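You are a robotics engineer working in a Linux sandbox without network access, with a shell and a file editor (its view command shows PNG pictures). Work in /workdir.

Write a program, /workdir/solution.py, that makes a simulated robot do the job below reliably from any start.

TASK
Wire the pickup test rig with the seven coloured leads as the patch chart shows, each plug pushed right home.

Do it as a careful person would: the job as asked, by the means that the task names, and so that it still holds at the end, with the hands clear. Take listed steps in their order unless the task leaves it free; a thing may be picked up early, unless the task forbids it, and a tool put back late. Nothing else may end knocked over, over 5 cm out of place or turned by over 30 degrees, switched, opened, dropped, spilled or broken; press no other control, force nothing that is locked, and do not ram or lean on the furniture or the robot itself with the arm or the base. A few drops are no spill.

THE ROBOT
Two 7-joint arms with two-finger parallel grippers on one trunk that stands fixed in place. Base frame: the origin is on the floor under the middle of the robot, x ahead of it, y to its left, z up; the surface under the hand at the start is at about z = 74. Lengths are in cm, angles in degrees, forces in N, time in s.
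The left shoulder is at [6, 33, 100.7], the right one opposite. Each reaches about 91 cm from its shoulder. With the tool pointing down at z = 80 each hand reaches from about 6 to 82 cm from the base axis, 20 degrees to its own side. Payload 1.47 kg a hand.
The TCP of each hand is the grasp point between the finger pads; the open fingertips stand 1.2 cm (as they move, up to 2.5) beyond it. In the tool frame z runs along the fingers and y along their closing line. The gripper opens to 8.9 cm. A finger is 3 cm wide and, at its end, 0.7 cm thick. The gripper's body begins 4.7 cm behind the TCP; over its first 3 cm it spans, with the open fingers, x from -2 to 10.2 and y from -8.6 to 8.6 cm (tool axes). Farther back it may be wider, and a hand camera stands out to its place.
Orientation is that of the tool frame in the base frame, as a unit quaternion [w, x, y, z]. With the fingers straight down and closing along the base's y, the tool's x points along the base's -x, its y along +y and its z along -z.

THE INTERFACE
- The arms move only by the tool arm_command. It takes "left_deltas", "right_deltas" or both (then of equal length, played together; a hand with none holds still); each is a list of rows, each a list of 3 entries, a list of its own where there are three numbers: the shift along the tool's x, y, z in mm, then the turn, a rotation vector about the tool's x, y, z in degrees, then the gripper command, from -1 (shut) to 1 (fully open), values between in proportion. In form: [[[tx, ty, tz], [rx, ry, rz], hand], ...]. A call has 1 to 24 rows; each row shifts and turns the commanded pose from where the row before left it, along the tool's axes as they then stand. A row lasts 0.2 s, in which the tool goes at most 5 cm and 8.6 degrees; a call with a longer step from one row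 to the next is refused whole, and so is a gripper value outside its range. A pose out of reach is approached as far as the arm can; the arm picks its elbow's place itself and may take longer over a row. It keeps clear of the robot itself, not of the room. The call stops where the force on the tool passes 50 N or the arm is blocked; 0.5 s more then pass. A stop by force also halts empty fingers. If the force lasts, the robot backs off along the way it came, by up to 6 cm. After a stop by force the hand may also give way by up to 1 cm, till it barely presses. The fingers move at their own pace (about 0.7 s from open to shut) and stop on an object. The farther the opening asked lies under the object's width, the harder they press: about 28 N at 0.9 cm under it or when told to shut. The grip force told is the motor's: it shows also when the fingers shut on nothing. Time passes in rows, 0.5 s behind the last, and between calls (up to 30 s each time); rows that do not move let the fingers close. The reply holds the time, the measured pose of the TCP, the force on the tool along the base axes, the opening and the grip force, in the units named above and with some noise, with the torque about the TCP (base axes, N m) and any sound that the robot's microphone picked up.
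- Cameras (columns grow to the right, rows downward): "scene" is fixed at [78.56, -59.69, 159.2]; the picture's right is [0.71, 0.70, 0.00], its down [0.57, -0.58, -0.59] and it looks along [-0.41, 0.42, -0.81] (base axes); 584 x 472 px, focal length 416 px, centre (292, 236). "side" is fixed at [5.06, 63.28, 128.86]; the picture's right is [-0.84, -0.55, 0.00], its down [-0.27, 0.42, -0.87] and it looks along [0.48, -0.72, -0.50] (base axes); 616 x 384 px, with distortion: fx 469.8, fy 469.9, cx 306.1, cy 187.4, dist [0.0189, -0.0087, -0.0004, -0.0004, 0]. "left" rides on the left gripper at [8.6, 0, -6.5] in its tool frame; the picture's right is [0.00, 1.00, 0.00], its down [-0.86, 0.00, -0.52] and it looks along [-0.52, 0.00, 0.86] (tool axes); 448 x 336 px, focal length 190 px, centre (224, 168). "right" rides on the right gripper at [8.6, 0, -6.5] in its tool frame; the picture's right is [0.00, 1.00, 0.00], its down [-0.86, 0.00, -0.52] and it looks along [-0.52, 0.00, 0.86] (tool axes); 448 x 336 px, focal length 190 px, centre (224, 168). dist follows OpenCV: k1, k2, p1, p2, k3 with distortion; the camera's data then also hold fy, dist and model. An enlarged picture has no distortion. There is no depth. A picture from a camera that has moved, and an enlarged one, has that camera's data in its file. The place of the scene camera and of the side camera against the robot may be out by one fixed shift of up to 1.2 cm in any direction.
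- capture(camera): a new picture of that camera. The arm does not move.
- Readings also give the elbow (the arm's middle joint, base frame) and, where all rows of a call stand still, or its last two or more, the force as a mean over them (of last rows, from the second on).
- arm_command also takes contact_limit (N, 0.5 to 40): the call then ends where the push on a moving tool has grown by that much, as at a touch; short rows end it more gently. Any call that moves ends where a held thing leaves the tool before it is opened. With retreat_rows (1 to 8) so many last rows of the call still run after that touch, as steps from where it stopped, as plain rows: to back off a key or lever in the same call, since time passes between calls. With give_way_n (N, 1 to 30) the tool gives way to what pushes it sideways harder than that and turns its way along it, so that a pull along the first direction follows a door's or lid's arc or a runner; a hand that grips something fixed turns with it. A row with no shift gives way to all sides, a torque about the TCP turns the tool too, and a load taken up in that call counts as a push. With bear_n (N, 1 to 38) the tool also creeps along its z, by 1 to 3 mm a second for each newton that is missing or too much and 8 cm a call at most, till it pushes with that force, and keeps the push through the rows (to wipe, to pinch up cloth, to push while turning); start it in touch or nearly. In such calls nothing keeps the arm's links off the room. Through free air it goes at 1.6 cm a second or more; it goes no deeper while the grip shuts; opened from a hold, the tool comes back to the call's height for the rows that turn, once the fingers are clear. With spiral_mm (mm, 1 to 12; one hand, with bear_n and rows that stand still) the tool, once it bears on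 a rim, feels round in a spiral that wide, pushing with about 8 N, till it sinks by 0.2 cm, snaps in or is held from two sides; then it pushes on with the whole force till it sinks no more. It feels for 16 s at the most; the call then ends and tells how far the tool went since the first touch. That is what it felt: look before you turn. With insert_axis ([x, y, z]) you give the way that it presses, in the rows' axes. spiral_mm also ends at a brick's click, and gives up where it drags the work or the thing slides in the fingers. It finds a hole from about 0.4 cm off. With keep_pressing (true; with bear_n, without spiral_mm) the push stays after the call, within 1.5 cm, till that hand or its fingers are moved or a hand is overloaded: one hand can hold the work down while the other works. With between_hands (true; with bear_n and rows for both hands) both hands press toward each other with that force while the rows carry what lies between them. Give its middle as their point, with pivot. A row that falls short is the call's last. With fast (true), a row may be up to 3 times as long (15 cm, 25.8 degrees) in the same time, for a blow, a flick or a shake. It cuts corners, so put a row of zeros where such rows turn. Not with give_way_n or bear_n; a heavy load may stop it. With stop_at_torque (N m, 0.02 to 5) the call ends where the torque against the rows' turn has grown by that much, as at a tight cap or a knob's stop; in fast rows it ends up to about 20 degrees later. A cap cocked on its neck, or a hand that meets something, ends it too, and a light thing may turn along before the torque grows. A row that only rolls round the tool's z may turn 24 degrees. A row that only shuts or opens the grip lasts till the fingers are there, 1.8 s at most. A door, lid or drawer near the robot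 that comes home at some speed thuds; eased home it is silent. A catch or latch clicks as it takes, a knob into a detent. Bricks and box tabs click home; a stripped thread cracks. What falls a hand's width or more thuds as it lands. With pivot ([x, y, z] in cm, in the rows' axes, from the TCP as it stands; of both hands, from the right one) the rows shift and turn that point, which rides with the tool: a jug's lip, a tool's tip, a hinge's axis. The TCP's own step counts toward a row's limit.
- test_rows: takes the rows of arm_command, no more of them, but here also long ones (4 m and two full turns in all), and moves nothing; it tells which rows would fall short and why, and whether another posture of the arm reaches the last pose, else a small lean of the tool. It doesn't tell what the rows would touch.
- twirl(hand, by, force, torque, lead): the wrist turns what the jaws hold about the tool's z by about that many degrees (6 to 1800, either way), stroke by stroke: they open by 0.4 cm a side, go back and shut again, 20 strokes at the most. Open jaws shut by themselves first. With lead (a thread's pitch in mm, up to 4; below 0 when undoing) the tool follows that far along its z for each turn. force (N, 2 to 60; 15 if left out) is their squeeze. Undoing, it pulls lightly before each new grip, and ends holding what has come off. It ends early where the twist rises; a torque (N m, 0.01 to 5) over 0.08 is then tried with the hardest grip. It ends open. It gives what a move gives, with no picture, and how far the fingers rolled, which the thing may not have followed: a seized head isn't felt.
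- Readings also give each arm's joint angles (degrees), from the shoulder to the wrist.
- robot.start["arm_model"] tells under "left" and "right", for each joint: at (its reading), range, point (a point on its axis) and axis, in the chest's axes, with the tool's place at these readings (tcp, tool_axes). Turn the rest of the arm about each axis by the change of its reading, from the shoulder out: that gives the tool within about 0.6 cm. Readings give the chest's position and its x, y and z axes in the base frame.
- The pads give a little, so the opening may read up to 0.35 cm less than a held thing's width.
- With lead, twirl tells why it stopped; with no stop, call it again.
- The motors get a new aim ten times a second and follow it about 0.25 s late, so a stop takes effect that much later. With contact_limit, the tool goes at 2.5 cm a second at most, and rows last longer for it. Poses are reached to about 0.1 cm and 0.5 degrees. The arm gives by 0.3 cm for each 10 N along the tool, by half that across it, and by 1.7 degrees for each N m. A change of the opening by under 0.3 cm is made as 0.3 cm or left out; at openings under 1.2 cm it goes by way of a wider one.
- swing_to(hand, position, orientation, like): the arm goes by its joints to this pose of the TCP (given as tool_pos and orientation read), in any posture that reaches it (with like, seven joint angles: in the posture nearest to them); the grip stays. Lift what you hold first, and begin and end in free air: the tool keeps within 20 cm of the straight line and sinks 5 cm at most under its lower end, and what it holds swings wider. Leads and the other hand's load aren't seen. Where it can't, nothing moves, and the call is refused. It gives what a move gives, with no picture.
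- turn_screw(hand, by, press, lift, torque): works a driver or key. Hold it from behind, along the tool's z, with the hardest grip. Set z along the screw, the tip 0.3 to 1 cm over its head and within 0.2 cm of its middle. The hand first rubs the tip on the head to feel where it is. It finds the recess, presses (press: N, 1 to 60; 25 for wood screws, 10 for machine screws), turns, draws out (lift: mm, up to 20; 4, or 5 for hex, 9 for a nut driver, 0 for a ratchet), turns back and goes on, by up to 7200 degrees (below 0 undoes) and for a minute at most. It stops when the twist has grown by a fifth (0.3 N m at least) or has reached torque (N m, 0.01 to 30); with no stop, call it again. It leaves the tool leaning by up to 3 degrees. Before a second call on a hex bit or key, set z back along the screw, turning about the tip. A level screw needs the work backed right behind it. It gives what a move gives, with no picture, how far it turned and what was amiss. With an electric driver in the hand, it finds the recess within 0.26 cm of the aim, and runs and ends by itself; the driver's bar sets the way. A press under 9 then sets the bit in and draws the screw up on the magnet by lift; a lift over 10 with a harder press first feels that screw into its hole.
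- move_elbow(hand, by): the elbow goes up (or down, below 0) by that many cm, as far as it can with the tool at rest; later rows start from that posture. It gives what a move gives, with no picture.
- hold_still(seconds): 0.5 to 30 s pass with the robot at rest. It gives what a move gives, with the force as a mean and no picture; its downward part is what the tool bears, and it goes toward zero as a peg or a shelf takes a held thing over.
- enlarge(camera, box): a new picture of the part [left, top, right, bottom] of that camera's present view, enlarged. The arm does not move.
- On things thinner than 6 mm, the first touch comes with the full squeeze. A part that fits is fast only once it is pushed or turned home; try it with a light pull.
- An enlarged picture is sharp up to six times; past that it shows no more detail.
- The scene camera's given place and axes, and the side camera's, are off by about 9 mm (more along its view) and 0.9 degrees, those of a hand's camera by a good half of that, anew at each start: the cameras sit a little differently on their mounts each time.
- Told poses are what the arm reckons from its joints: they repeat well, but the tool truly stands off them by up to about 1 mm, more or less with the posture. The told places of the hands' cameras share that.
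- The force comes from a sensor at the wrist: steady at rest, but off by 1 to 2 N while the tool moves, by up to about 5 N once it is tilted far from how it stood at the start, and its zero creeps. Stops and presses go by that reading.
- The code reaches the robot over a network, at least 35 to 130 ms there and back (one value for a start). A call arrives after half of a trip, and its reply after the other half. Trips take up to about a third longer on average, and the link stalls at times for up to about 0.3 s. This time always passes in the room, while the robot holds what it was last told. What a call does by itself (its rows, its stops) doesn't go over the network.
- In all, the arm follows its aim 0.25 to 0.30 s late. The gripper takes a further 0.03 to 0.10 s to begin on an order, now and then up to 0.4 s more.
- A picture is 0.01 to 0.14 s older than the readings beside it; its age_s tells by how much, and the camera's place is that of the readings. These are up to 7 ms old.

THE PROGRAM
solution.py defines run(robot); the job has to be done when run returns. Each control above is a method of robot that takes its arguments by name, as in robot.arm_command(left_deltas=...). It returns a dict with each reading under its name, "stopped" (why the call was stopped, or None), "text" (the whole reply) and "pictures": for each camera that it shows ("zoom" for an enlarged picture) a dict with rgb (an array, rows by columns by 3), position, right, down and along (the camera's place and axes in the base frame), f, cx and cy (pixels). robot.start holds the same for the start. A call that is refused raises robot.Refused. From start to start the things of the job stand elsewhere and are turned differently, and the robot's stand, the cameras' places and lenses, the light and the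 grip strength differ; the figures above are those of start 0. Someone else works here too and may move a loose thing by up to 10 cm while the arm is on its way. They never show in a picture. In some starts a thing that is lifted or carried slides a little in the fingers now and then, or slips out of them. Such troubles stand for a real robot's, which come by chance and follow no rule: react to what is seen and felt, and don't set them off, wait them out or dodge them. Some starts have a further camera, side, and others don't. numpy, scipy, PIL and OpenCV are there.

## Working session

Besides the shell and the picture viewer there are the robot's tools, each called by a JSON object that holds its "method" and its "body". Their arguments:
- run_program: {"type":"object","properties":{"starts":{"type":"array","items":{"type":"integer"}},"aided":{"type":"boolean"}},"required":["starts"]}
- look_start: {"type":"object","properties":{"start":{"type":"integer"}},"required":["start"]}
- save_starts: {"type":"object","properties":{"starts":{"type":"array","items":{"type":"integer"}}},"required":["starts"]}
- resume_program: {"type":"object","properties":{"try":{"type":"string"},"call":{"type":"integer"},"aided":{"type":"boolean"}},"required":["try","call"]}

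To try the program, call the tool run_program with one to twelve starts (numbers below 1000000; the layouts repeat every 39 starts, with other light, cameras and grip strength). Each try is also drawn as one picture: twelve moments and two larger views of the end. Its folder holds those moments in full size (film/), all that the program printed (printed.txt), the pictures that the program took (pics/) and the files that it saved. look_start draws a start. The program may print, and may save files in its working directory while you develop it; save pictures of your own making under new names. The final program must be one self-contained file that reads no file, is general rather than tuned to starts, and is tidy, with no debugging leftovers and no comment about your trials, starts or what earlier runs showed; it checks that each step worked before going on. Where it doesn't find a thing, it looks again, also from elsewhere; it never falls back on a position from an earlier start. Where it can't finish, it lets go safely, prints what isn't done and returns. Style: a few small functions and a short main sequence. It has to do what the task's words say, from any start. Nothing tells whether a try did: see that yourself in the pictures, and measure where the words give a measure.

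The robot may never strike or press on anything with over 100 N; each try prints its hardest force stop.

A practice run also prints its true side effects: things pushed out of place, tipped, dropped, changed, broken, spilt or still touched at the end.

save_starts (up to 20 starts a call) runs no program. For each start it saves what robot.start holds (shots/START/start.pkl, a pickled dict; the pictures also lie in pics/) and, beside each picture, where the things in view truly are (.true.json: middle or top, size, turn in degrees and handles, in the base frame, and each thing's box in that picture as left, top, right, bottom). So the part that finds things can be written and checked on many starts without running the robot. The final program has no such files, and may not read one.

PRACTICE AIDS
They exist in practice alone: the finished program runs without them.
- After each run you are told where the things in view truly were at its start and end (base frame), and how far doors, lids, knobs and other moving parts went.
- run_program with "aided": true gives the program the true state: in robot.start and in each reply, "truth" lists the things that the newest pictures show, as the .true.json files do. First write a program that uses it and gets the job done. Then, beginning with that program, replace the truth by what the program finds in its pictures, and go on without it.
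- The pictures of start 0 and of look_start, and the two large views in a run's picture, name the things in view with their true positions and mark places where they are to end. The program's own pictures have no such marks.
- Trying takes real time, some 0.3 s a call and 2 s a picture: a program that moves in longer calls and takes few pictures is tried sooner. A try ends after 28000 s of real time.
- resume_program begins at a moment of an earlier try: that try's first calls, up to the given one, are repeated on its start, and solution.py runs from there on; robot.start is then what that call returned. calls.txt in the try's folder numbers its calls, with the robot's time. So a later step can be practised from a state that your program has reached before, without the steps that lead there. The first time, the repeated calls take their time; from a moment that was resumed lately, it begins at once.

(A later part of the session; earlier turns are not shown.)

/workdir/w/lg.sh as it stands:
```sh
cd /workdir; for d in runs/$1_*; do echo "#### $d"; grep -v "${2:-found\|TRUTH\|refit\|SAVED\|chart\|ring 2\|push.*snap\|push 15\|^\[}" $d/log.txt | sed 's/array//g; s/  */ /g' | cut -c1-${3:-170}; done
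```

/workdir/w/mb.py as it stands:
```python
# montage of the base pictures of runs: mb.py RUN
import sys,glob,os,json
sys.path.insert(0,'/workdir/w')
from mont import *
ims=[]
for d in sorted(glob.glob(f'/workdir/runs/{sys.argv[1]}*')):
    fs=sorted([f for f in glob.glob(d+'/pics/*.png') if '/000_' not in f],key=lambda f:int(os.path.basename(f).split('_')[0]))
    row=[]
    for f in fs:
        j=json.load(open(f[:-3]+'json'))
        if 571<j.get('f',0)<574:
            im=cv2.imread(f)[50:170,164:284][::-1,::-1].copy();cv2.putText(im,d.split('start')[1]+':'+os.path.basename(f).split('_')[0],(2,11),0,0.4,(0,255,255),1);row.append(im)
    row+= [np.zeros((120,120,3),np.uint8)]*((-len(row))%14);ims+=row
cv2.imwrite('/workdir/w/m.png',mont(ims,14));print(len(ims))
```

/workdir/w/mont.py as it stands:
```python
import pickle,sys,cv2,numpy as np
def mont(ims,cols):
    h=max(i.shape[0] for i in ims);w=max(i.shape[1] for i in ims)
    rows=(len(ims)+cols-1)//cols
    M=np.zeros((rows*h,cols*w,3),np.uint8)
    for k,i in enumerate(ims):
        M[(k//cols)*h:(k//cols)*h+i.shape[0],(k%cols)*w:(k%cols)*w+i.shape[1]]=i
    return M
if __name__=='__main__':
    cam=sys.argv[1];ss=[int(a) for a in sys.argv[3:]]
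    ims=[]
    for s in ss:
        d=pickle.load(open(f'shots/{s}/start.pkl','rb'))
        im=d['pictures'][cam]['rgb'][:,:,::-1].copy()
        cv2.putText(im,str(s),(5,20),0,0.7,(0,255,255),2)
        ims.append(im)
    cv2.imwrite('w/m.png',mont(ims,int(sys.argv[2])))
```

{"method": "run_program", "body": {"starts": [68,69,70,71,72,73,74,75,76,77]}}

```text
start 68: the program ran to its end; ended at 1731 s after 1072 calls; force stops 0; side effects: none; picture: runs/054_start68/film.png
truly, at the start (base frame, cm): green patch lead middle [40.9, 32.7, 74.3]; green plug middle [50.9, 33.5, 74.7], turned -98.0 degrees; green plug middle [50.3, 29.3, 74.7], turned -98.0 degrees; red patch lead middle [34.8, 19.8, 74.2]; red plug middle [44.4, 22.4, 74.7], turned -87.0 degrees; red plug middle [44.7, 18.2, 74.7], turned -87.0 degrees; white patch lead middle [69.4, 31.4, 74.3]; white plug middle [59.7, 29.4, 74.7], turned 113.0 degrees; white plug middle [61.3, 25.6, 74.7], turned 113.0 degrees; purple patch lead middle [74.1, 17.2, 74.3]; purple plug middle [64.5, 19.7, 74.7], turned 88.0 degrees; purple plug middle [64.4, 15.5, 74.7], turned 87.0 degrees; blue patch lead middle [37.3, -35.5, 74.3]; blue plug middle [47.2, -34.5, 74.7], turned -96.0 degrees; blue plug middle [46.7, -38.6, 74.7], turned -96.0 degrees; orange patch lead middle [49.9, -43.8, 74.3]
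truly, at the end (base frame, cm): green patch lead middle [59.6, 1.3, 84.3]; green plug middle [59.2, -6.2, 78.1], turned 167.0 degrees; green plug middle [53.0, 3.7, 78.1], turned 40.0 degrees; red patch lead middle [58.4, 0.9, 81.8]; red plug middle [53.0, -1.2, 78.1], turned 20.0 degrees; red plug middle [59.2, 8.8, 78.1], turned -169.0 degrees; white patch lead middle [58.2, -16.3, 81.0]; white plug middle [59.2, -11.2, 78.1], turned -171.0 degrees; white plug middle [53.0, -16.2, 78.1], turned 23.0 degrees; purple patch lead middle [59.0, -20.1, 84.0]; purple plug middle [53.0, -21.3, 78.1], turned 40.0 degrees; purple plug middle [59.2, -25.9, 78.1], turned 166.0 degrees; blue patch lead middle [59.8, 9.1, 83.8]; blue plug middle [59.2, 3.8, 78.1], turned 168.0 degrees; blue plug middle [53.0, 8.8, 78.1], turned 41.0 degrees; orange patch lead middle [59.1, -10.2, 86.2]

start 69: the program ran to its end; ended at 1798 s after 1079 calls; force stops 0; side effects: none; picture: runs/054_start69/film.png
truly, at the start (base frame, cm): green patch lead middle [44.2, 36.6, 74.3]; green plug middle [54.0, 38.4, 74.7], turned -92.0 degrees; green plug middle [53.9, 34.2, 74.7], turned -92.0 degrees; red patch lead middle [43.4, 27.9, 74.3]; red plug middle [53.2, 26.5, 74.7], turned -110.0 degrees; red plug middle [51.8, 22.5, 74.7], turned -110.0 degrees; white patch lead middle [80.9, 24.6, 74.5]; white plug middle [71.7, 24.2, 74.7], turned 93.0 degrees; white plug middle [71.9, 20.1, 74.7], turned 93.0 degrees; purple patch lead middle [73.0, 24.1, 74.3]; purple plug middle [63.5, 26.9, 74.7], turned 85.0 degrees; purple plug middle [63.1, 22.8, 74.7], turned 85.0 degrees; blue patch lead middle [40.3, -26.0, 74.3]; blue plug middle [50.2, -25.8, 74.7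], turned -101.0 degrees; blue plug middle [49.4, -29.9, 74.7], turned -101.0 degrees; orange patch lead middle [39.6, -47.4, 74.3]
truly, at the end (base frame, cm): green patch lead middle [59.4, 6.5, 84.2]; green plug middle [59.2, -1.2, 78.1], turned 170.0 degrees; green plug middle [53.0, 8.7, 78.1], turned 40.0 degrees; red patch lead middle [58.4, 6.6, 80.6]; red plug middle [53.0, 3.8, 78.1], turned 22.0 degrees; red plug middle [59.2, 13.8, 78.1], turned -170.0 degrees; white patch lead middle [59.6, -10.1, 81.3]; white plug middle [59.2, -6.2, 78.1], turned -123.0 degrees; white plug middle [53.0, -11.2, 78.1], turned 8.0 degrees; purple patch lead middle [58.7, -15.2, 84.9]; purple plug middle [53.0, -16.2, 78.1], turned 40.0 degrees; purple plug middle [59.2, -20.9, 78.1], turned 167.0 degrees; blue patch lead middle [60.0, 13.8, 84.0]; blue plug middle [59.2, 8.8, 78.1], turned 164.0 degrees; blue plug middle [53.0, 13.8, 78.1], turned 48.0 degrees; orange patch lead middle [58.4, -6.0, 86.7]

start 70: the program ran to its end; ended at 1769 s after 1058 calls; force stops 0; side effects: none; picture: runs/054_start70/film.png
truly, at the start (base frame, cm): green patch lead middle [33.3, 34.7, 74.0]; green plug middle [43.0, 32.4, 74.7], turned -116.0 degrees; green plug middle [41.2, 28.6, 74.7], turned -116.0 degrees; red patch lead middle [41.4, 16.0, 74.3]; red plug middle [50.4, 20.3, 74.7], turned -77.0 degrees; red plug middle [51.3, 16.2, 74.7], turned -77.0 degrees; white patch lead middle [68.8, 33.4, 74.3]; white plug middle [58.9, 34.4, 74.7], turned 96.0 degrees; white plug middle [59.4, 30.3, 74.7], turned 96.0 degrees; purple patch lead middle [74.4, 23.5, 74.3]; purple plug middle [64.5, 22.3, 74.7], turned 109.0 degrees; purple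 plug middle [65.9, 18.3, 74.7], turned 109.0 degrees; blue patch lead middle [36.4, -37.6, 74.3]; blue plug middle [45.9, -34.5, 74.7], turned -84.0 degrees; blue plug middle [46.3, -38.7, 74.7], turned -84.0 degrees; orange patch lead middle [47.4, -48.1, 74.3]
truly, at the end (base frame, cm): green patch lead middle [56.8, -0.7, 87.2]; green plug middle [53.0, 3.8, 78.1], turned 16.0 degrees; green plug middle [59.2, -6.2, 78.1], turned -158.0 degrees; red patch lead middle [58.5, 0.4, 80.7]; red plug middle [53.0, -1.2, 78.1], turned 18.0 degrees; red plug middle [59.2, 8.8, 78.1], turned -165.0 degrees; white patch lead middle [58.3, -16.3, 81.3]; white plug middle [59.2, -11.2, 78.1], turned -169.0 degrees; white plug middle [53.0, -16.2, 78.1], turned 25.0 degrees; purple patch lead middle [58.8, -20.0, 84.5]; purple plug middle [53.0, -21.2, 78.1], turned 41.0 degrees; purple plug middle [59.2, -25.9, 78.2], turned 169.0 degrees; blue patch lead middle [52.9, 2.9, 81.8]; blue plug middle [53.0, 8.8, 78.1], turned 16.0 degrees; blue plug middle [59.2, 3.8, 78.1], turned -169.0 degrees; orange patch lead middle [59.2, -10.2, 86.1]

start 71: the program ran to its end; ended at 1756 s after 1126 calls; force stops 0; side effects: none; picture: runs/054_start71/film.png
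truly, at the start (base frame, cm): green patch lead middle [37.0, 31.0, 74.3]; green plug middle [46.3, 34.8, 74.7], turned -80.0 degrees; green plug middle [47.0, 30.7, 74.7], turned -80.0 degrees; red patch lead middle [32.6, 13.3, 73.9]; red plug middle [41.1, 18.4, 74.7], turned -72.0 degrees; red plug middle [42.4, 14.4, 74.7], turned -72.0 degrees; white patch lead middle [79.6, 32.4, 74.3]; white plug middle [69.9, 34.6, 74.7], turned 89.0 degrees; white plug middle [69.8, 30.5, 74.7], turned 89.0 degrees; purple patch lead middle [80.3, 23.9, 74.3]; purple plug middle [70.8, 27.0, 74.7], turned 84.0 degrees; purple plug middle [70.4, 22.8, 74.7], turned 84.0 degrees; blue patch lead middle [39.9, -26.0, 74.3]; blue plug middle [49.8, -27.3, 74.7], turned -109.0 degrees; blue plug middle [48.4, -31.2, 74.7], turned -109.0 degrees; orange patch lead middle [42.5, -39.4, 74.3]
truly, at the end (base frame, cm): green patch lead middle [59.3, 6.4, 84.6]; green plug middle [59.2, -1.2, 78.1], turned 167.0 degrees; green plug middle [53.0, 8.8, 78.1], turned 43.0 degrees; red patch lead middle [54.5, 12.4, 80.8]; red plug middle [59.2, 13.8, 78.1], turned 157.0 degrees; red plug middle [53.0, 3.8, 78.1], turned 53.0 degrees; white patch lead middle [58.3, -11.4, 80.9]; white plug middle [59.2, -6.2, 78.1], turned -166.0 degrees; white plug middle [53.0, -11.2, 78.1], turned 22.0 degrees; purple patch lead middle [59.1, -15.2, 83.5]; purple plug middle [53.0, -16.2, 78.2], turned 26.0 degrees; purple plug middle [59.2, -20.9, 78.1], turned 168.0 degrees; blue patch lead middle [59.7, 13.6, 85.0]; blue plug middle [59.2, 8.8, 78.1], turned 170.0 degrees; blue plug middle [53.0, 13.8, 78.1], turned 42.0 degrees; orange patch lead middle [53.0, -8.6, 83.7]

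start 72: the program ran to its end; ended at 1693 s after 1042 calls; force stops 0; side effects: none; picture: runs/054_start72/film.png
truly, at the start (base frame, cm): green patch lead middle [32.9, 27.8, 74.0]; green plug middle [42.7, 29.7, 74.7], turned -91.0 degrees; green plug middle [42.6, 25.5, 74.7], turned -91.0 degrees; red patch lead middle [42.5, 19.9, 74.3]; red plug middle [52.2, 21.7, 74.7], turned -91.0 degrees; red plug middle [52.1, 17.5, 74.7], turned -91.0 degrees; white patch lead middle [80.6, 30.4, 74.3]; white plug middle [70.7, 30.4, 74.7], turned 102.0 degrees; white plug middle [71.6, 26.3, 74.7], turned 102.0 degrees; purple patch lead middle [71.7, 20.6, 74.3]; purple plug middle [62.2, 23.4, 74.7], turned 86.0 degrees; purple plug middle [61.9, 19.2, 74.7], turned 86.0 degrees; blue patch lead middle [42.2, -35.4, 74.3]; blue plug middle [52.1, -33.9, 74.7], turned -93.0 degrees; blue plug middle [51.8, -38.1, 74.7], turned -93.0 degrees; orange patch lead middle [42.7, -44.7, 74.3]
truly, at the end (base frame, cm): green patch lead middle [56.8, -0.6, 87.2]; green plug middle [53.0, 3.8, 78.1], turned 15.0 degrees; green plug middle [59.2, -6.2, 78.1], turned -159.0 degrees; red patch lead middle [58.3, 1.4, 80.6]; red plug middle [53.0, -1.2, 78.1], turned 21.0 degrees; red plug middle [59.2, 8.8, 78.1], turned -168.0 degrees; white patch lead middle [58.6, -16.2, 80.9]; white plug middle [59.2, -11.2, 78.1], turned -172.0 degrees; white plug middle [53.0, -16.2, 78.1], turned 27.0 degrees; purple patch lead middle [56.5, -23.3, 87.6]; purple plug middle [59.2, -25.9, 78.1], turned -165.0 degrees; purple plug middle [53.0, -21.2, 78.1], turned 20.0 degrees; blue patch lead middle [59.6, 8.8, 84.7]; blue plug middle [59.2, 3.8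, 78.1], turned 168.0 degrees; blue plug middle [53.0, 8.8, 78.1], turned 44.0 degrees; orange patch lead middle [52.9, -13.7, 83.5]

start 73: the program ran to its end; ended at 1716 s after 1023 calls; force stops 0; side effects: none; picture: runs/054_start73/film.png
truly, at the start (base frame, cm): green patch lead middle [31.6, 39.3, 74.3]; green plug middle [41.1, 42.4, 74.7], turned -84.0 degrees; green plug middle [41.5, 38.2, 74.7], turned -84.0 degrees; red patch lead middle [39.3, 25.7, 74.3]; red plug middle [47.9, 30.7, 74.7], turned -71.0 degrees; red plug middle [49.2, 26.8, 74.7], turned -71.0 degrees; white patch lead middle [70.7, 42.3, 74.3]; white plug middle [60.8, 43.4, 74.7], turned 96.0 degrees; white plug middle [61.2, 39.2, 74.7], turned 96.0 degrees; purple patch lead middle [71.2, 25.2, 74.3]; purple plug middle [62.8, 30.5, 74.7], turned 70.0 degrees; purple plug middle [61.4, 26.5, 74.7], turned 70.0 degrees; blue patch lead middle [34.2, -14.4, 74.3]; blue plug middle [43.8, -16.9, 74.7], turned -116.0 degrees; blue plug middle [42.0, -20.6, 74.7], turned -116.0 degrees; orange patch lead middle [31.8, -38.3, 74.3]
truly, at the end (base frame, cm): green patch lead middle [54.7, 11.4, 83.5]; green plug middle [54.2, 3.8, 78.1], turned 169.0 degrees; green plug middle [48.0, 13.8, 78.1], turned 39.0 degrees; red patch lead middle [48.5, 17.5, 80.7]; red plug middle [54.2, 18.8, 78.1], turned 167.0 degrees; red plug middle [48.0, 8.8, 78.1], turned 41.0 degrees; white patch lead middle [53.3, -6.3, 81.2]; white plug middle [54.2, -1.2, 78.1], turned -170.0 degrees; white plug middle [48.0, -6.2, 78.1], turned 20.0 degrees; purple patch lead middle [53.8, -10.1, 84.4]; purple plug middle [48.0, -11.2, 78.1], turned 44.0 degrees; purple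 plug middle [54.2, -15.9, 78.1], turned 166.0 degrees; blue patch lead middle [48.6, 12.6, 81.3]; blue plug middle [48.0, 18.8, 78.1], turned 16.0 degrees; blue plug middle [54.2, 13.8, 78.1], turned -171.0 degrees; orange patch lead middle [54.1, -0.2, 86.2]

start 74: the program ran to its end; ended at 1798 s after 1108 calls; force stops 0; side effects: none; picture: runs/054_start74/film.png
truly, at the start (base frame, cm): green patch lead middle [40.5, 36.9, 74.3]; green plug middle [49.6, 41.2, 74.7], turned -77.0 degrees; green plug middle [50.3, 37.1, 74.7], turned -75.0 degrees; red patch lead middle [36.8, 32.1, 74.4]; red plug middle [46.6, 32.5, 74.7], turned -99.0 degrees; red plug middle [46.2, 28.6, 74.7], turned -99.0 degrees; white patch lead middle [71.6, 44.4, 74.3]; white plug middle [61.8, 42.7, 74.7], turned 112.0 degrees; white plug middle [63.3, 38.8, 74.7], turned 112.0 degrees; purple patch lead middle [71.8, 29.6, 74.3]; purple plug middle [62.0, 31.4, 74.7], turned 92.0 degrees; purple plug middle [62.2, 27.2, 74.7], turned 92.0 degrees; blue patch lead middle [33.1, -16.9, 74.0]; blue plug middle [42.8, -18.8, 74.7], turned -112.0 degrees; blue plug middle [41.2, -22.6, 74.7], turned -112.0 degrees; orange patch lead middle [47.4, -41.1, 74.3]
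truly, at the end (base frame, cm): green patch lead middle [55.8, 8.6, 87.2]; green plug middle [53.0, 13.8, 78.1], turned 22.0 degrees; green plug middle [59.2, 3.8, 78.1], turned -169.0 degrees; red patch lead middle [58.2, 10.9, 81.0]; red plug middle [53.0, 8.8, 78.1], turned 8.0 degrees; red plug middle [59.2, 18.8, 78.1], turned -158.0 degrees; white patch lead middle [58.2, -6.6, 81.4]; white plug middle [59.2, -1.2, 78.1], turned -166.0 degrees; white plug middle [53.0, -6.2, 78.1], turned 20.0 degrees; purple patch lead middle [59.0, -10.1, 84.3]; purple plug middle [53.0, -11.2, 78.1], turned 46.0 degrees; purple plug middle [59.2, -15.9, 78.1], turned 165.0 degrees; blue patch lead middle [58.9, 17.6, 86.4]; blue plug middle [59.2, 13.8, 78.1], turned 158.0 degrees; blue plug middle [53.0, 18.8, 78.1], turned 52.0 degrees; orange patch lead middle [59.1, -0.4, 86.2]
Setback: the left hand missed the white plug.

start 75: the program ran to its end; ended at 1895 s after 1237 calls; force stops 0; side effects: none; picture: runs/054_start75/film.png
truly, at the start (base frame, cm): green patch lead middle [39.7, 21.9, 74.2]; green plug middle [46.5, 29.2, 74.7], turned -56.0 degrees; green plug middle [48.8, 25.8, 74.7], turned -56.0 degrees; red patch lead middle [48.1, 18.9, 74.3]; red plug middle [57.5, 22.3, 74.7], turned -82.0 degrees; red plug middle [58.0, 18.1, 74.7], turned -82.0 degrees; white patch lead middle [78.5, 29.3, 74.3]; white plug middle [68.6, 30.2, 74.7], turned 97.0 degrees; white plug middle [69.1, 26.0, 74.7], turned 97.0 degrees; purple patch lead middle [78.9, 18.3, 74.3]; purple plug middle [69.7, 22.1, 74.7], turned 80.0 degrees; purple plug middle [68.9, 18.0, 74.7], turned 80.0 degrees; blue patch lead middle [41.7, -31.8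, 74.3]; blue plug middle [51.7, -31.7, 74.7], turned -101.0 degrees; blue plug middle [50.8, -35.8, 74.7], turned -101.0 degrees; orange patch lead middle [52.4, -47.7, 74.3]
truly, at the end (base frame, cm): green patch lead middle [64.4, 1.4, 84.6]; green plug middle [64.2, -6.2, 78.1], turned 155.0 degrees; green plug middle [58.0, 3.7, 78.1], turned 48.0 degrees; red patch lead middle [58.6, 7.5, 80.8]; red plug middle [64.2, 8.8, 78.1], turned 171.0 degrees; red plug middle [58.0, -1.2, 78.1], turned 39.0 degrees; white patch lead middle [60.8, -9.6, 82.6]; white plug middle [58.0, -16.2, 78.1], turned 43.0 degrees; white plug middle [64.2, -11.2, 78.1], turned 169.0 degrees; purple patch lead middle [63.2, -19.6, 83.9]; purple plug middle [58.0, -21.2, 78.1], turned 40.0 degrees; purple plug middle [64.2, -25.9, 78.1], turned 167.0 degrees; blue patch lead middle [64.6, 8.8, 84.9]; blue plug middle [64.2, 3.8, 78.1], turned 172.0 degrees; blue plug middle [58.0, 8.8, 78.1], turned 40.0 degrees; orange patch lead middle [64.4, -10.1, 85.9]
Setback: the left hand cannot reach socket OUT.
Setback: the left hand cannot reach socket OUT.
Setback: the left hand cannot reach socket OUT.

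start 76: the program ran to its end; ended at 1818 s after 1119 calls; force stops 0; side effects: none; picture: runs/054_start76/film.png
truly, at the start (base frame, cm): green patch lead middle [23.2, 35.9, 74.1]; green plug middle [32.9, 38.0, 74.7], turned -90.0 degrees; green plug middle [33.0, 33.9, 74.7], turned -90.0 degrees; red patch lead middle [33.5, 26.9, 74.3]; red plug middle [43.4, 26.5, 74.7], turned -105.0 degrees; red plug middle [42.4, 22.4, 74.7], turned -105.0 degrees; white patch lead middle [64.6, 32.6, 74.3]; white plug middle [54.9, 34.4, 74.7], turned 91.0 degrees; white plug middle [55.0, 30.2, 74.7], turned 91.0 degrees; purple patch lead middle [68.6, 23.7, 74.4]; purple plug middle [61.6, 24.7, 74.7], turned 92.0 degrees; purple plug middle [61.7, 20.5, 74.7], turned 92.0 degrees; blue patch lead middle [27.9, -27.2, 74.3]; blue plug middle [37.5, -29.8, 74.7], turned -117.0 degrees; blue plug middle [35.6, -33.5, 74.7], turned -117.0 degrees; orange patch lead middle [31.0, -39.8, 74.3]
truly, at the end (base frame, cm): green patch lead middle [46.5, 4.0, 87.3]; green plug middle [43.0, 8.8, 78.1], turned 20.0 degrees; green plug middle [49.2, -1.2, 78.1], turned -168.0 degrees; red patch lead middle [48.2, 6.1, 81.0]; red plug middle [43.0, 3.8, 78.1], turned 21.0 degrees; red plug middle [49.2, 13.8, 78.1], turned -168.0 degrees; white patch lead middle [48.1, -11.5, 81.1]; white plug middle [49.2, -6.2, 78.1], turned -165.0 degrees; white plug middle [43.0, -11.2, 78.2], turned 17.0 degrees; purple patch lead middle [48.7, -16.0, 84.5]; purple plug middle [43.0, -16.2, 78.1], turned 37.0 degrees; purple plug middle [49.2, -20.9, 78.1], turned 171.0 degrees; blue patch lead middle [49.2, 13.2, 85.8]; blue plug middle [49.2, 8.8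, 78.2], turned 166.0 degrees; blue plug middle [43.0, 13.8, 78.1], turned 42.0 degrees; orange patch lead middle [49.0, -5.4, 86.3]

start 77: the program ran to its end; ended at 1674 s after 1051 calls; force stops 0; side effects: none; picture: runs/054_start77/film.png
truly, at the start (base frame, cm): green patch lead middle [30.9, 29.2, 74.2]; green plug middle [39.8, 33.8, 74.7], turned -75.0 degrees; green plug middle [40.8, 29.8, 74.7], turned -75.0 degrees; red patch lead middle [30.9, 16.3, 74.2]; red plug middle [40.5, 19.2, 74.7], turned -85.0 degrees; red plug middle [40.8, 15.0, 74.7], turned -85.0 degrees; white patch lead middle [61.3, 25.7, 74.3]; white plug middle [52.4, 30.1, 74.7], turned 76.0 degrees; white plug middle [51.4, 26.0, 74.7], turned 76.0 degrees; purple patch lead middle [66.3, 18.0, 74.3]; purple plug middle [56.7, 20.2, 74.7], turned 89.0 degrees; purple plug middle [56.6, 16.0, 74.7], turned 89.0 degrees; blue patch lead middle [30.4, -22.9, 74.2]; blue plug middle [39.7, -26.3, 74.7], turned -122.0 degrees; blue plug middle [37.5, -29.9, 74.7], turned -122.0 degrees; orange patch lead middle [50.3, -48.2, 74.3]
truly, at the end (base frame, cm): green patch lead middle [54.7, 1.3, 84.0]; green plug middle [54.2, -6.2, 78.1], turned 167.0 degrees; green plug middle [48.0, 3.8, 78.1], turned 42.0 degrees; red patch lead middle [48.6, 7.4, 80.7]; red plug middle [54.2, 8.8, 78.1], turned 170.0 degrees; red plug middle [48.0, -1.2, 78.1], turned 39.0 degrees; white patch lead middle [52.9, -16.9, 80.3]; white plug middle [54.2, -11.2, 78.1], turned -131.0 degrees; white plug middle [48.0, -16.2, 78.1], turned 21.0 degrees; purple patch lead middle [53.8, -20.1, 84.5]; purple plug middle [48.0, -21.3, 78.1], turned 44.0 degrees; purple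 plug middle [54.2, -25.9, 78.1], turned 168.0 degrees; blue patch lead middle [48.6, 2.5, 81.3]; blue plug middle [48.0, 8.8, 78.1], turned 18.0 degrees; blue plug middle [54.2, 3.8, 78.1], turned -172.0 degrees; orange patch lead middle [54.1, -10.2, 86.1]
Setback: the white plug does not go into socket E.
```

```bash
cd /workdir; cp -r src w/src_054; sh w/lg.sh 054 "found\|TRUTH\|refit\|SAVED\|chart\|ring \|push\|^\[\|marks\|hold \|probes [1-4] \|tip \|pick\|hangs\|base\|caught\|== " 220; python3 w/st_push.py 054 | cut -c1-130; python3 w/mb.py 054
```

```text
#### runs/054_start68
 stuck -1.063428340600467 -0.08482909648343091
 retry 
 stuck -1.8215880549129366 0.03789026818217236
END 14 1725.9
#### runs/054_start69
 stuck -1.1594388327458205 -0.12466306607961325
 retry 
 stuck -0.9637518101363298 -0.12466306607961325
 retry 
 stuck -1.2843409259084382 -0.14284263416482643
 retry 
END 14 1793.5
#### runs/054_start70
END 14 1763.7
#### runs/054_start71
 stuck 0.20010470272661962 -1.829764959779956
 retry 
 stuck -2.6557585339160426 -0.16663052317839866
 retry 
 probes 6 [[-0.07,-0.04,0.35],[0.17,-0.07,0.33],[0.02,0.12,0.35],[-0.36,-0.08,0.34],[-0.23,0.08,0.34],[0.42,-0.04,-0.95]]
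 stuck -2.7738599838169478 -0.11039232447593551
 retry 
 off [-1.93 -1.71 2.01] None [ 175.2 -50.2 -125.1 105.1 -47.6 14. 175.5] [ 30.71 30.8 117.2 ]
END 14 1751.8
#### runs/054_start72
 probes 11 [[-0.04,0.15,0.21],[0.21,0.11,-0.01],[0.34,0.18,-0.02],[0.32,0.08,-0.49],[0.26,0.19,0.03],[-0.46,0.2,0.19],[0.22,-0.1,0.15],[0.22,0.39,0.18],[0.42,0.07,-0.23],[0.44,0.21,0.05],[0.43,0.09,-1.02]]
END 14 1688.4
#### runs/054_start73
END 14 1710.6
#### runs/054_start74
SETBACK the left hand missed the white plug [([-64., 34., 78., 142., 58., 37., 52.]), ([-64., -35., 80., 100., 34., 88., 103.])] [(2.67), (1.4)]
 stuck -1.1938122951059142 -0.02777026334798804
 retry 
END 14 1794.2
#### runs/054_start75
 probes none [[-0.16,0.07,0.73],[0.03,0.04,0.76],[-0.2,-0.0,0.7],[-0.59,0.14,0.64],[-0.54,-0.08,0.64],[-0.52,0.06,0.64],[-0.44,0.21,0.64],[0.26,0.09,0.07],[0.32,0.01,0.31],[0.22,-0.08,0.51],[0.31,0.07,0.05],[0.53,-0.1,0.
 retry 
SETBACK the left hand cannot reach socket OUT [([ 175., -42., -120., 94., -10., 33., 135.]), ([-33., -21., 3., 114., 1., 86., -31.])] [(1.4), (2.68)]
SETBACK the left hand cannot reach socket OUT [([ 175., -42., -120., 94., -10., 33., 135.]), ([-31., -21., 1., 114., 0., 87., -30.])] [(1.4), (2.68)]
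SETBACK the left hand cannot reach socket OUT [([ 175., -42., -120., 94., -10., 33., 135.]), ([-29., -21., -0., 114., -0., 87., -29.])] [(1.4), (2.68)]
 pull [ -2.5 -1.7 -10.1] 1.4 None
 pull [ -3.1 -2. -10. ] 1.4 None
 pull [-5.1 -2.1 -3.8] 1.4 None
 pull [-4.7 -2.1 -2.2] 1.4 pop
END 14 1891.3
#### runs/054_start76
 best only 0.46
 stuck 0.19828592434269865 -1.1400692451315395
 retry 
 stuck 0.10909326104695083 -1.1635087176334742
 retry 
END 14 1813.5
#### runs/054_start77
SETBACK the white plug does not go into socket E [([ 31., -4., 5., 130., 53., 40., 89.]), ([-37., 12., 50., 119., 39., 51., 78.])] [(1.35), (1.4)]
END 14 1669.4
141
final [-3.36 -3.13 -3.11 -3.08 -3.04 -3.   -2.96 -2.85 -1.07]
dab [-1.22 -1.2  -1.16 -1.12 -1.09 -1.04 -1.   -0.86 -0.7 ]
travel [-2.23 -2.12 -2.04 -1.99 -1.95 -1.92 -1.87 -1.8  -0.09]
Counter({(15, 19): 114, (15, 19, 23): 16, (15, 19, 17): 10, (15, 17, 16, 22): 1})
/054_start68 r A -0.95 -3.05 -2.1 15:-0.88/13.6 19:-0.78/9.1 17:-0.43/17.7*
/054_start68 l 2 -1.13 -3.07 -1.94 15:-0.82/12.1 19:-0.8/12.5 17:-0.32/17.8*
/054_start68 l 4 -0.98 -1.07 -0.09 15:-0.27/14.2 17:-0.52/14.8 16:-0.24/13.8 22:-1.04/21.0*
/054_start69 r B -0.94 -2.86 -1.92 15:-0.65/14.4 19:-0.85/10.2 23:-0.43/22.8*
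/054_start69 l 2 -1.06 -2.97 -1.91 15:-0.8/14.4 19:-0.54/9.8 23:-0.58/23.4*
/054_start69 r IN -0.87 -2.96 -2.09 15:-0.8/9.0 19:-0.16/18.6 23:-1.14/19.9*
/054_start69 l OUT -1.03 -3.13 -2.1 15:-0.62/13.8 19:-0.23/17.1 23:-1.26/23.2*
/054_start70 l 5 -1.04 -2.96 -1.92 15:-0.75/14.3 19:-0.2/18.6 23:-0.99/23.4*
/054_start70 l 2 -1.03 -3.04 -2.01 15:-0.86/13.2 19:-0.65/12.3 17:-0.51/16.9*
/054_start70 l 6 -1.01 -3.07 -2.06 15:-0.86/12.7 19:-0.8/9.9 17:-0.41/16.1*
/054_start70 l 4 -1.04 -3.06 -2.02 15:-0.9/13.1 19:-0.57/11.4 17:-0.56/15.5*
/054_start70 r IN -1.09 -2.89 -1.8 15:-0.77/13.7 19:-1.02/9.6*
/054_start70 l OUT -1.05 -3.02 -1.97 15:-0.67/14.7 19:-0.3/17.7 23:-1.0/22.4*
/054_start71 l 1 -0.95 -2.66 -1.71 15:-0.45/14.0 19:-0.2/17.8 23:-1.06/23.3*
/054_start72 r E -1.02 -2.8 -1.78 15:-0.78/13.5 19:-1.01/19.1*
/054_start72 l 4 -1.14 -3.07 -1.93 15:-0.77/14.5 19:-0.66/11.6 17:-0.5/17.2*
/054_start72 r IN -1.06 -2.99 -1.93 15:-0.74/13.9 19:-0.18/18.7 23:-1.01/23.3*
/054_start72 l OUT -1.13 -3.07 -1.94 15:-0.81/14.0 19:-0.15/18.4 23:-0.99/22.2*
/054_start73 l 2 -1.13 -3.09 -1.96 15:-0.74/13.2 19:-0.24/18.2 23:-0.99/20.5*
/054_start74 l 5 -1.1 -3.0 -1.9 15:-0.71/14.2 19:-0.99/9.2 17:-0.21/16.5*
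/054_start75 l 3 -1.06 -3.01 -1.95 15:-0.71/13.6 19:-0.26/17.5 23:-0.99/22.2*
/054_start75 r B -1.12 -3.12 -2.0 15:-0.87/15.1 19:-0.81/10.3 17:-0.33/16.9*
/054_start75 r D -0.94 -3.02 -2.08 15:-0.76/6.0 19:-0.2/18.1 23:-1.1/23.7*
/054_start75 l 2 -1.11 -3.08 -1.97 15:-0.6/12.7 19:-0.25/19.3 23:-1.13/20.5*
/054_start75 l OUT -1.07 -3.07 -2.0 15:-0.72/14.4 19:-0.23/17.5 23:-1.06/21.5*
/054_start76 r A -1.02 -3.04 -2.02 15:-0.87/13.1 19:-0.76/8.4 17:-0.4/16.3*
/054_start76 l 3 -0.92 -2.96 -2.04 15:-0.91/13.6 19:-0.17/19.1 23:-0.98/21.0*
/054_start76 l 2 -1.19 -3.09 -1.9 15:-0.72/13.9 19:-0.18/18.3 23:-1.01/19.2*
/054_start77 r B -1.03 -3.03 -2.0 15:-0.84/13.6 19:-0.9/9.6 17:-0.26/16.9*
154
```

View /workdir/w/m.png

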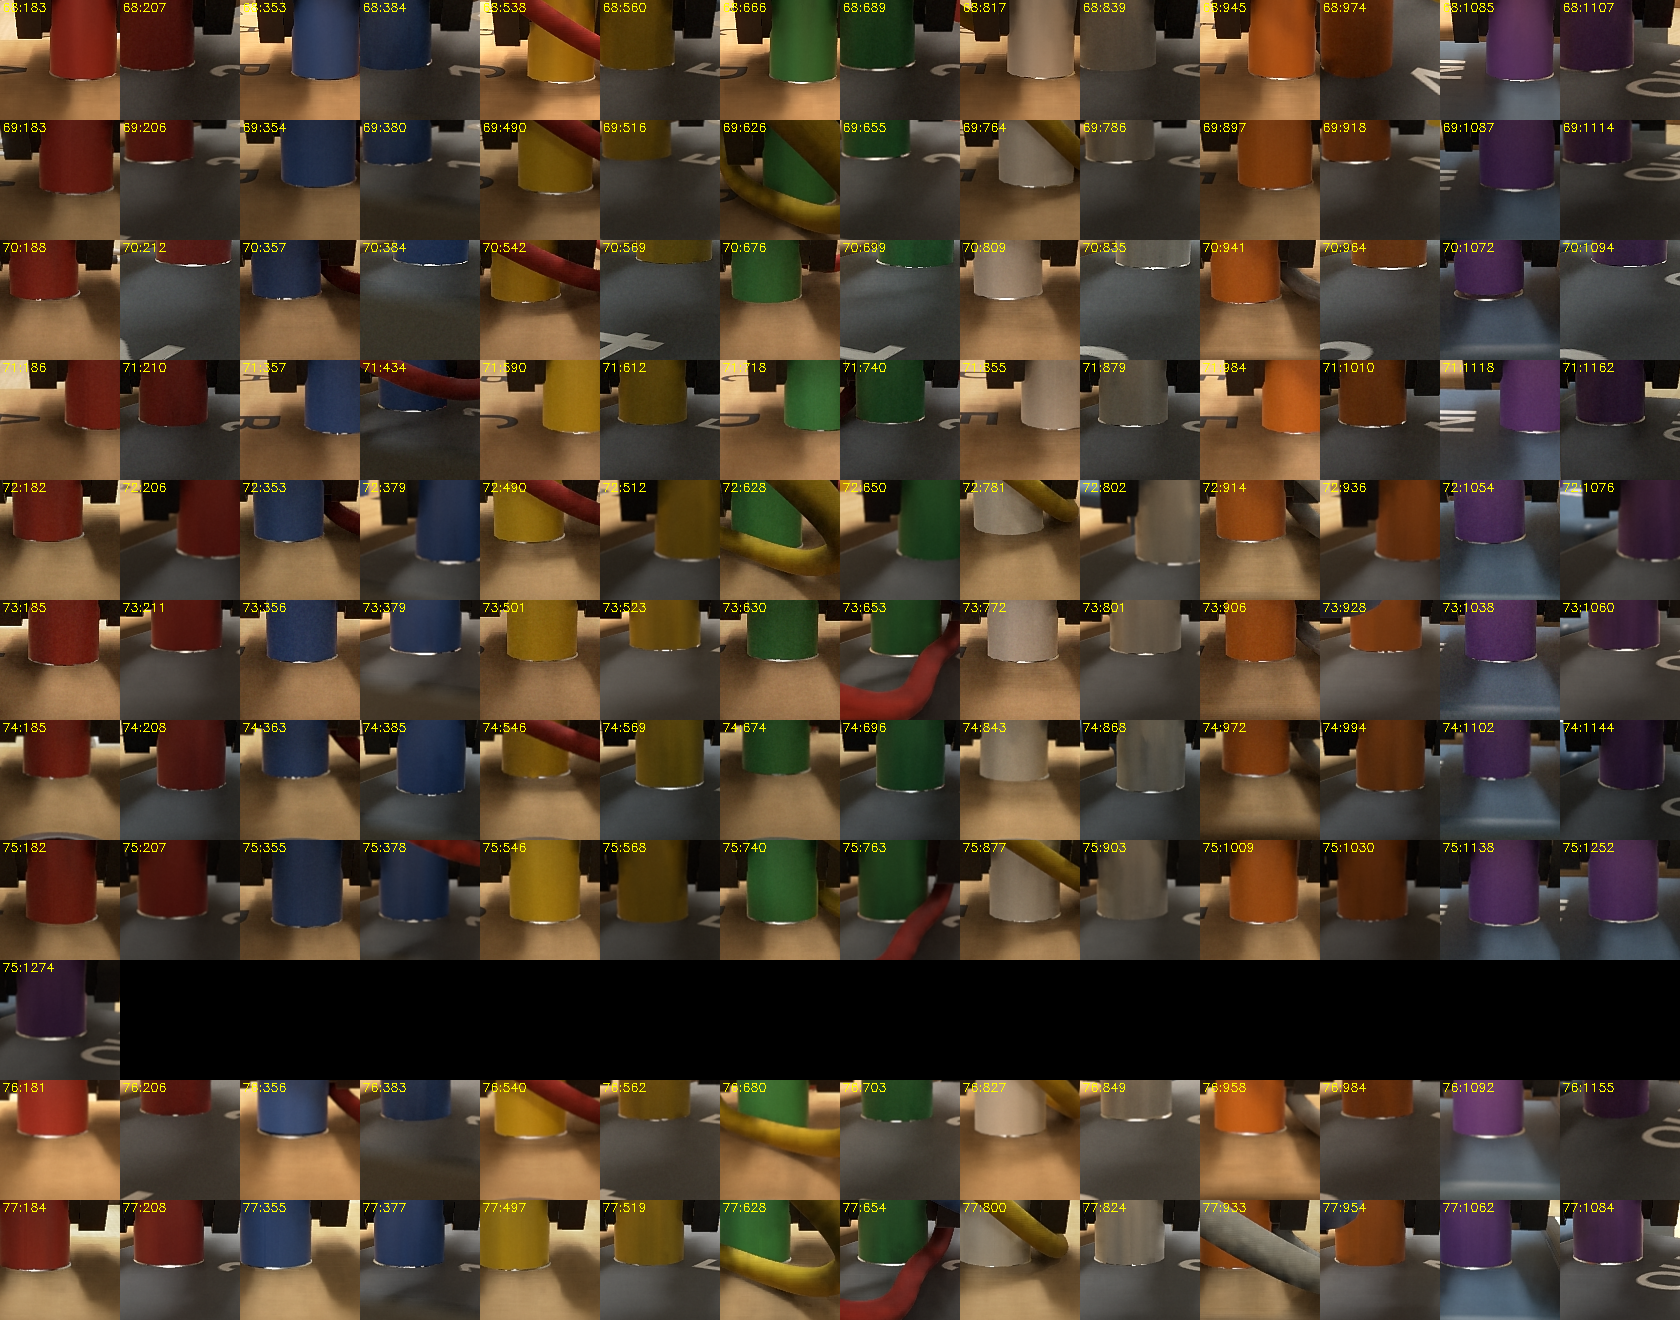

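```bash
cd /workdir && f() { echo "#### $1"; grep -v "found\|refit\|SAVED\|base" runs/054_start$1/log.txt | sed 's/array//g; s/  */ /g' | grep -B$3 -A$4 "$2" | cut -c1-170; }; f 68 stuck 7 4; f 69 stuck 7 7; f 74 stuck 7 7
```

```text
#### 68
 hold right [-0.1 0.06 0. 0.08]
 ring 2 [-0.05 -0.06 -0. ] -0.02 [-0.01 0.01 0. ]
 probes 1 [[-0.12,0.1,-0.89]]
 push 15 -0.15 [-3.2 0.8 16.1] 1.41 
 push 17 -0.01 [-2.9 0.2 16.4] 1.41 
 marks [ 1.35 -1.33 3.38] [0.77 0.78 0.61 0.16]
 hold right [-0.08 0.1 0.01 0.14]
 stuck -1.063428340600467 -0.08482909648343091
 retry 
 marks [ 1.4 -1.4 4.23] [0.66 0.68 0.66 0.17]
 hold right [-0.15 -0.03 -0. -0.04]
 ring 2 [-0.06 -0.06 -0. ] 0.01 [0. 0.01 0. ]
--
 hold left [-0. -0.04 -0.01 -0.06]
 ring 1 [ 0.13 0.02 -0. ] -0.0 [0. 0. 0.]
 probes 1 [[-0.28,-0.04,-0.98]]
 push 15 -0.27 [-1.3 0.6 14.2] 1.41 
 push 17 -0.52 [-1.4 1.2 14.8] 1.41 
 marks [ 1.5 -1.23 4.7 ] [0.88 0.91 0.27 0.04]
 hold left [0.04 0.03 0. 0.04]
 stuck -1.8215880549129366 0.03789026818217236
 push 16 -0.24 [-0.4 0.5 13.8] 0.72 
 push 22 -1.04 [-0.3 0.1 21. ] 0.72 snap
 tip left 4 120 [-0.06 -0.03 -1.07] [ -3. 33. 45. 126. 25. -9. 124.]
== purple OUT IN 08:12:08
#### 69
 hold right [-0.12 0. 0. 0. ]
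 ring 2 [-0.11 -0.02 0. ] -0.02 [-0.01 0.01 -0. ]
 probes 1 [[-0.28,0.12,-0.94]]
 push 15 -0.19 [-0.9 2.7 15.2] 1.4 
 push 17 -0.03 [-1.7 2.3 17.9] 1.4 
 marks [ 1.33 -1.4 3.3 ] [0.94 0.85 0.55 0.16]
 hold right [-0.12 0. 0. 0. ]
 stuck -1.1594388327458205 -0.12466306607961325
 retry 
 marks [ 1.3 -1.45 4.35] [0.81 0.81 0.6 0.14]
 hold right [-0.17 -0.07 -0. -0.09]
 ring 2 [-0.08 -0.06 -0. ] -0.11 [-0.07 0.03 0. ]
 probes 1 [[-0.19,0.11,-0.82]]
 push 15 -0.09 [-1. 2.7 14.4] 1.4 
 push 17 -0.01 [-0.6 2.5 16.4] 1.4 
 marks [ 1.33 -1.4 3.38] [0.95 0.84 0.55 0.16]
 hold right [-0.12 0. 0. 0. ]
 stuck -0.9637518101363298 -0.12466306607961325
 retry 
 marks [ 1.35 -1.4 4.35] [0.83 0.83 0.55 0.08]
 hold right [-0.12 -0.07 -0. -0.09]
 ring 2 [-0.12 -0.05 -0. ] -0.04 [-0.03 0.01 0. ]
 probes 1 [[-0.19,0.11,-0.92]]
 push 15 -0.29 [-1. 1.7 14. ] 1.4 
 push 17 -0.09 [-0.2 1.9 15.1] 1.4 
 marks [ 1.33 -1.43 3.3 ] [0.94 0.85 0.4 0.18]
 hold right [-0.14 -0.07 -0. -0.09]
 stuck -1.2843409259084382 -0.14284263416482643
 retry 
 marks [ 1.3 -1.43 4.33] [0.8 0.81 0.56 0.13]
 hold right [-0.15 0. 0. 0. ]
 ring 2 [-0.09 -0.05 0. ] -0.06 [-0.04 0.04 -0. ]
 probes 1 [[-0.14,0.09,-0.87]]
 push 15 -0.8 [1.4 1.7 9. ] 1.4 
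 push 19 -0.16 [-0.1 1.9 18.6] 1.4 
#### 74
 hold left [-0.06 0.26 0.07 0.57]
 ring 2 [ 0.05 0.01 -0. ] 0.05 [0.03 0.01 0. ]
 probes 1 [[-0.14,-0.08,-0.95]]
 push 15 -0.16 [ 1.4 0.7 13.7] 1.4 
 push 17 -0.07 [ 2.2 0.1 16.1] 1.4 
 marks [ 1.35 -1.25 4.1 ] [0.82 0.77 0.25 0.01]
 hold left [-0.03 0.29 0.03 0.44]
 stuck -1.1938122951059142 -0.02777026334798804
 retry 
 marks [ 1.3 -1.25 3.98] [0.85 0.86 0.87 0.35]
 hold left [-0.07 0.38 0.09 0.76]
 ring 2 [ 0.05 -0.01 0. ] -0.01 [-0. 0.02 -0. ]
 probes 2 [[-0.19,-0.13,-0.19],[-0.07,-0.02,-1.04]]
 push 15 -0.94 [-0.2 1.2 14. ] 1.4 
 push 19 -1.05 [ 1.8 0.3 17.3] 1.4 snap
```

```bash
cd /workdir && f() { echo "#### $1"; grep -v "found\|SAVED\|base" runs/054_start$1/log.txt | sed 's/array//g; s/  */ /g' | grep -B$3 -A$4 "$2" | cut -c1-170; }; f 71 "stuck 0.2" 9 6; f 76 "stuck 0.19" 12 22; f 77 SETBACK 10 5; f 74 SETBACK 8 4
```

```text
#### 71
 tip right B -90 [-0.04 0.13 -3.04] [ 2. 47. 35. 96. 25. 27. 93.]
 marks [ 1.28 -1.45 4.25] [0.94 0.85 0.67 0.21]
 hold left [-0.19 -0.03 -0. -0.04]
 ring 2 [ 0.04 -0.06 0. ] -0.11 [-0.07 -0.02 -0. ]
 probes 1 [[-0.1,-0.06,-0.95]]
 push 15 -0.23 [-1.5 0.8 15. ] 1.4 
 push 17 -0.26 [ 0.6 -0.5 13.8] 1.4 
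 marks [-0.73 -3.2 2.88] [0.32 1. 0.7 0.11]
 hold left [-1.83 -0.01 -0. -0.01]
 stuck 0.20010470272661962 -1.829764959779956
 retry 
 marks [ 1.3 -1.43 4.25] [0.92 0.9 0.75 0.31]
 hold left [-0.17 -0.04 0.01 0.01]
 ring 2 [ 0.04 -0.07 0. ] -0.12 [-0.08 -0.02 0. ]
 probes 3 [[-0.09,-0.04,-0.23],[-0.33,-0.02,-0.04],[-0.01,-0.05,-1.12]]
 push 15 -0.81 [-1.3 -0.4 14.4] 1.4 
#### 76
 probes 1 [[-0.01,-0.05,-1.11]]
 push 15 -0.96 [-5.4 -1.8 15.4] 1.37 
 push 19 -1.0 [-4.2 -1.3 17.9] 1.37 snap
 tip right IN -90 [ 0.03 -0.06 -3.07] [-31. 16. 33. 134. 50. 43. 49.]
 marks [ 1.35 -1.15 4.03] [0.83 0.77 0.88 0.42]
 hold left [0.04 0.57 0.09 0.94]
 ring 2 [ 0.04 0.11 -0. ] -0.0 [-0. 0. -0.]
 probes 1 [[-0.12,-0.02,-0.95]]
 push 15 -0.06 [-2.3 -0.7 14.5] 1.39 
 push 17 -0.06 [-2. -0.6 16.3] 1.39 
 marks [ 0.52 -2.5 3.2 ] [0.12 1. 0.63 0.12]
 hold left [-1.14 -0. -0. -0.01]
 stuck 0.19828592434269865 -1.1400692451315395
 retry 
 marks [ 1.33 -1.15 3.9 ] [0.76 0.86 0.8 0.37]
 hold left [0.01 0.6 0.12 1.14]
 ring 2 [ 0.04 0.07 -0. ] -0.02 [-0.01 0.05 0. ]
 probes 1 [[-0.05,0.01,-0.93]]
 push 15 -0.09 [-2.1 -0.8 13.9] 1.39 
 push 17 -0.06 [-2. -1.4 16.2] 1.39 
 marks [ 0.27 -2.53 2.95] [0.13 1. 0.63 0.13]
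 hold left [-1.16 -0. -0. -0.01]
 stuck 0.10909326104695083 -1.1635087176334742
 retry 
 marks [ 1.33 -1.15 3.83] [0.75 0.84 0.78 0.43]
 hold left [-0.01 0.56 0.16 1.23]
 ring 2 [0.08 0.08 0. ] -0.05 [-0.03 0.05 -0. ]
 probes 2 [[-0.07,-0.02,-0.09],[0.14,0.0,-1.08]]
 push 15 -0.83 [-2.7 0. 14. ] 1.39 
 push 19 -1.06 [-3.5 0.4 18.6] 1.39 snap
 tip left OUT 120 [ 0.19 -0.01 -2.96] [ 50. 27. 6. 123. 28. -1. 147.]
END 14 1813.5
#### 77
 pick left -0.2 [ 4.32 16.97 -3.14] [-0.97 0.25 -0. ] [1. 0. 0.] [-0. -0. -1.]
 refit 0.08 [-0.03 0. -0.05] [-0. 0. -0.]
 hangs right [ 0.69 -0.84 0.06] [ 0.06 0.09 -0.99] 90 0
 marks [ 1.28 -1.4 4.17] [0.67 0.74 0.96 0.41]
 hold right [-0.15 0.09 0.03 0.21]
 hangs left [ 0.3 -0.33 0.64] [-0.08 -0. -1. ] 90 0
 marks [ 1.33 -1.45 4.25] [0.65 0.62 0.85 0.36]
 hold left [-0.18 0. 0. 0. ]
 marks [-0.45 -3. 2.48] [0.01 0.99 0.48 0.02]
 hold right [-1.62 -0.01 -0. -0.01]
SETBACK the white plug does not go into socket E [([ 31., -4., 5., 130., 53., 40., 89.]), ([-37., 12., 50., 119., 39., 51., 78.])] [(1.35), (1.4)]
 hangs right [-0.91 0.51 0.62] [ 0.07 0.41 -0.91] 150 0
 marks [ 1.22 -1.45 4.1 ] [0.58 0.87 0.88 0.37]
 hold right [-0.2 0.11 0.03 0.25]
 marks [ 1.2 -1.5 4.08] [0.55 0.72 0.82 0.28]
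 hold right [-0.24 0.09 0.03 0.22]
#### 74
 tip left 2 120 [-0.14 -0.12 -3.05] [-41. 27. 62. 136. 71. 5. 62.]
== white 6 E 08:07:32
 pick left -0.2 [11.1 20.5 -3.14] [-0.93 -0.37 0. ] [1. 0. 0.] [-0. 0. -1.]
 refit 0.07 [ 0.02 -0.03 -0.05] [ 0.01 -0.01 -0. ]
 hangs right [ 0.68 -1.09 0.05] [ 0.07 0.09 -0.99] 90 0
 marks [ 1.25 -1.48 4.17] [0.68 0.84 0.98 0.41]
 hold right [-0.21 0.02 0.02 0.09]
 hangs left [-0.53 3.97 5.25] [-0.1 -0.41 -0.91] 90 0
SETBACK the left hand missed the white plug [([-64., 34., 78., 142., 58., 37., 52.]), ([-64., -35., 80., 100., 34., 88., 103.])] [(2.67), (1.4)]
 hangs left [ 0.05 -0.56 0.52] [-0.09 0. -1. ] 90 0
 marks [ 1.45 -1.33 4.38] [0.68 0.67 0.94 0.43]
 hold left [-0.08 -0.07 0.01 -0.04]
 marks [ 1.25 -1.45 4.17] [0.63 0.72 0.79 0.26]
```

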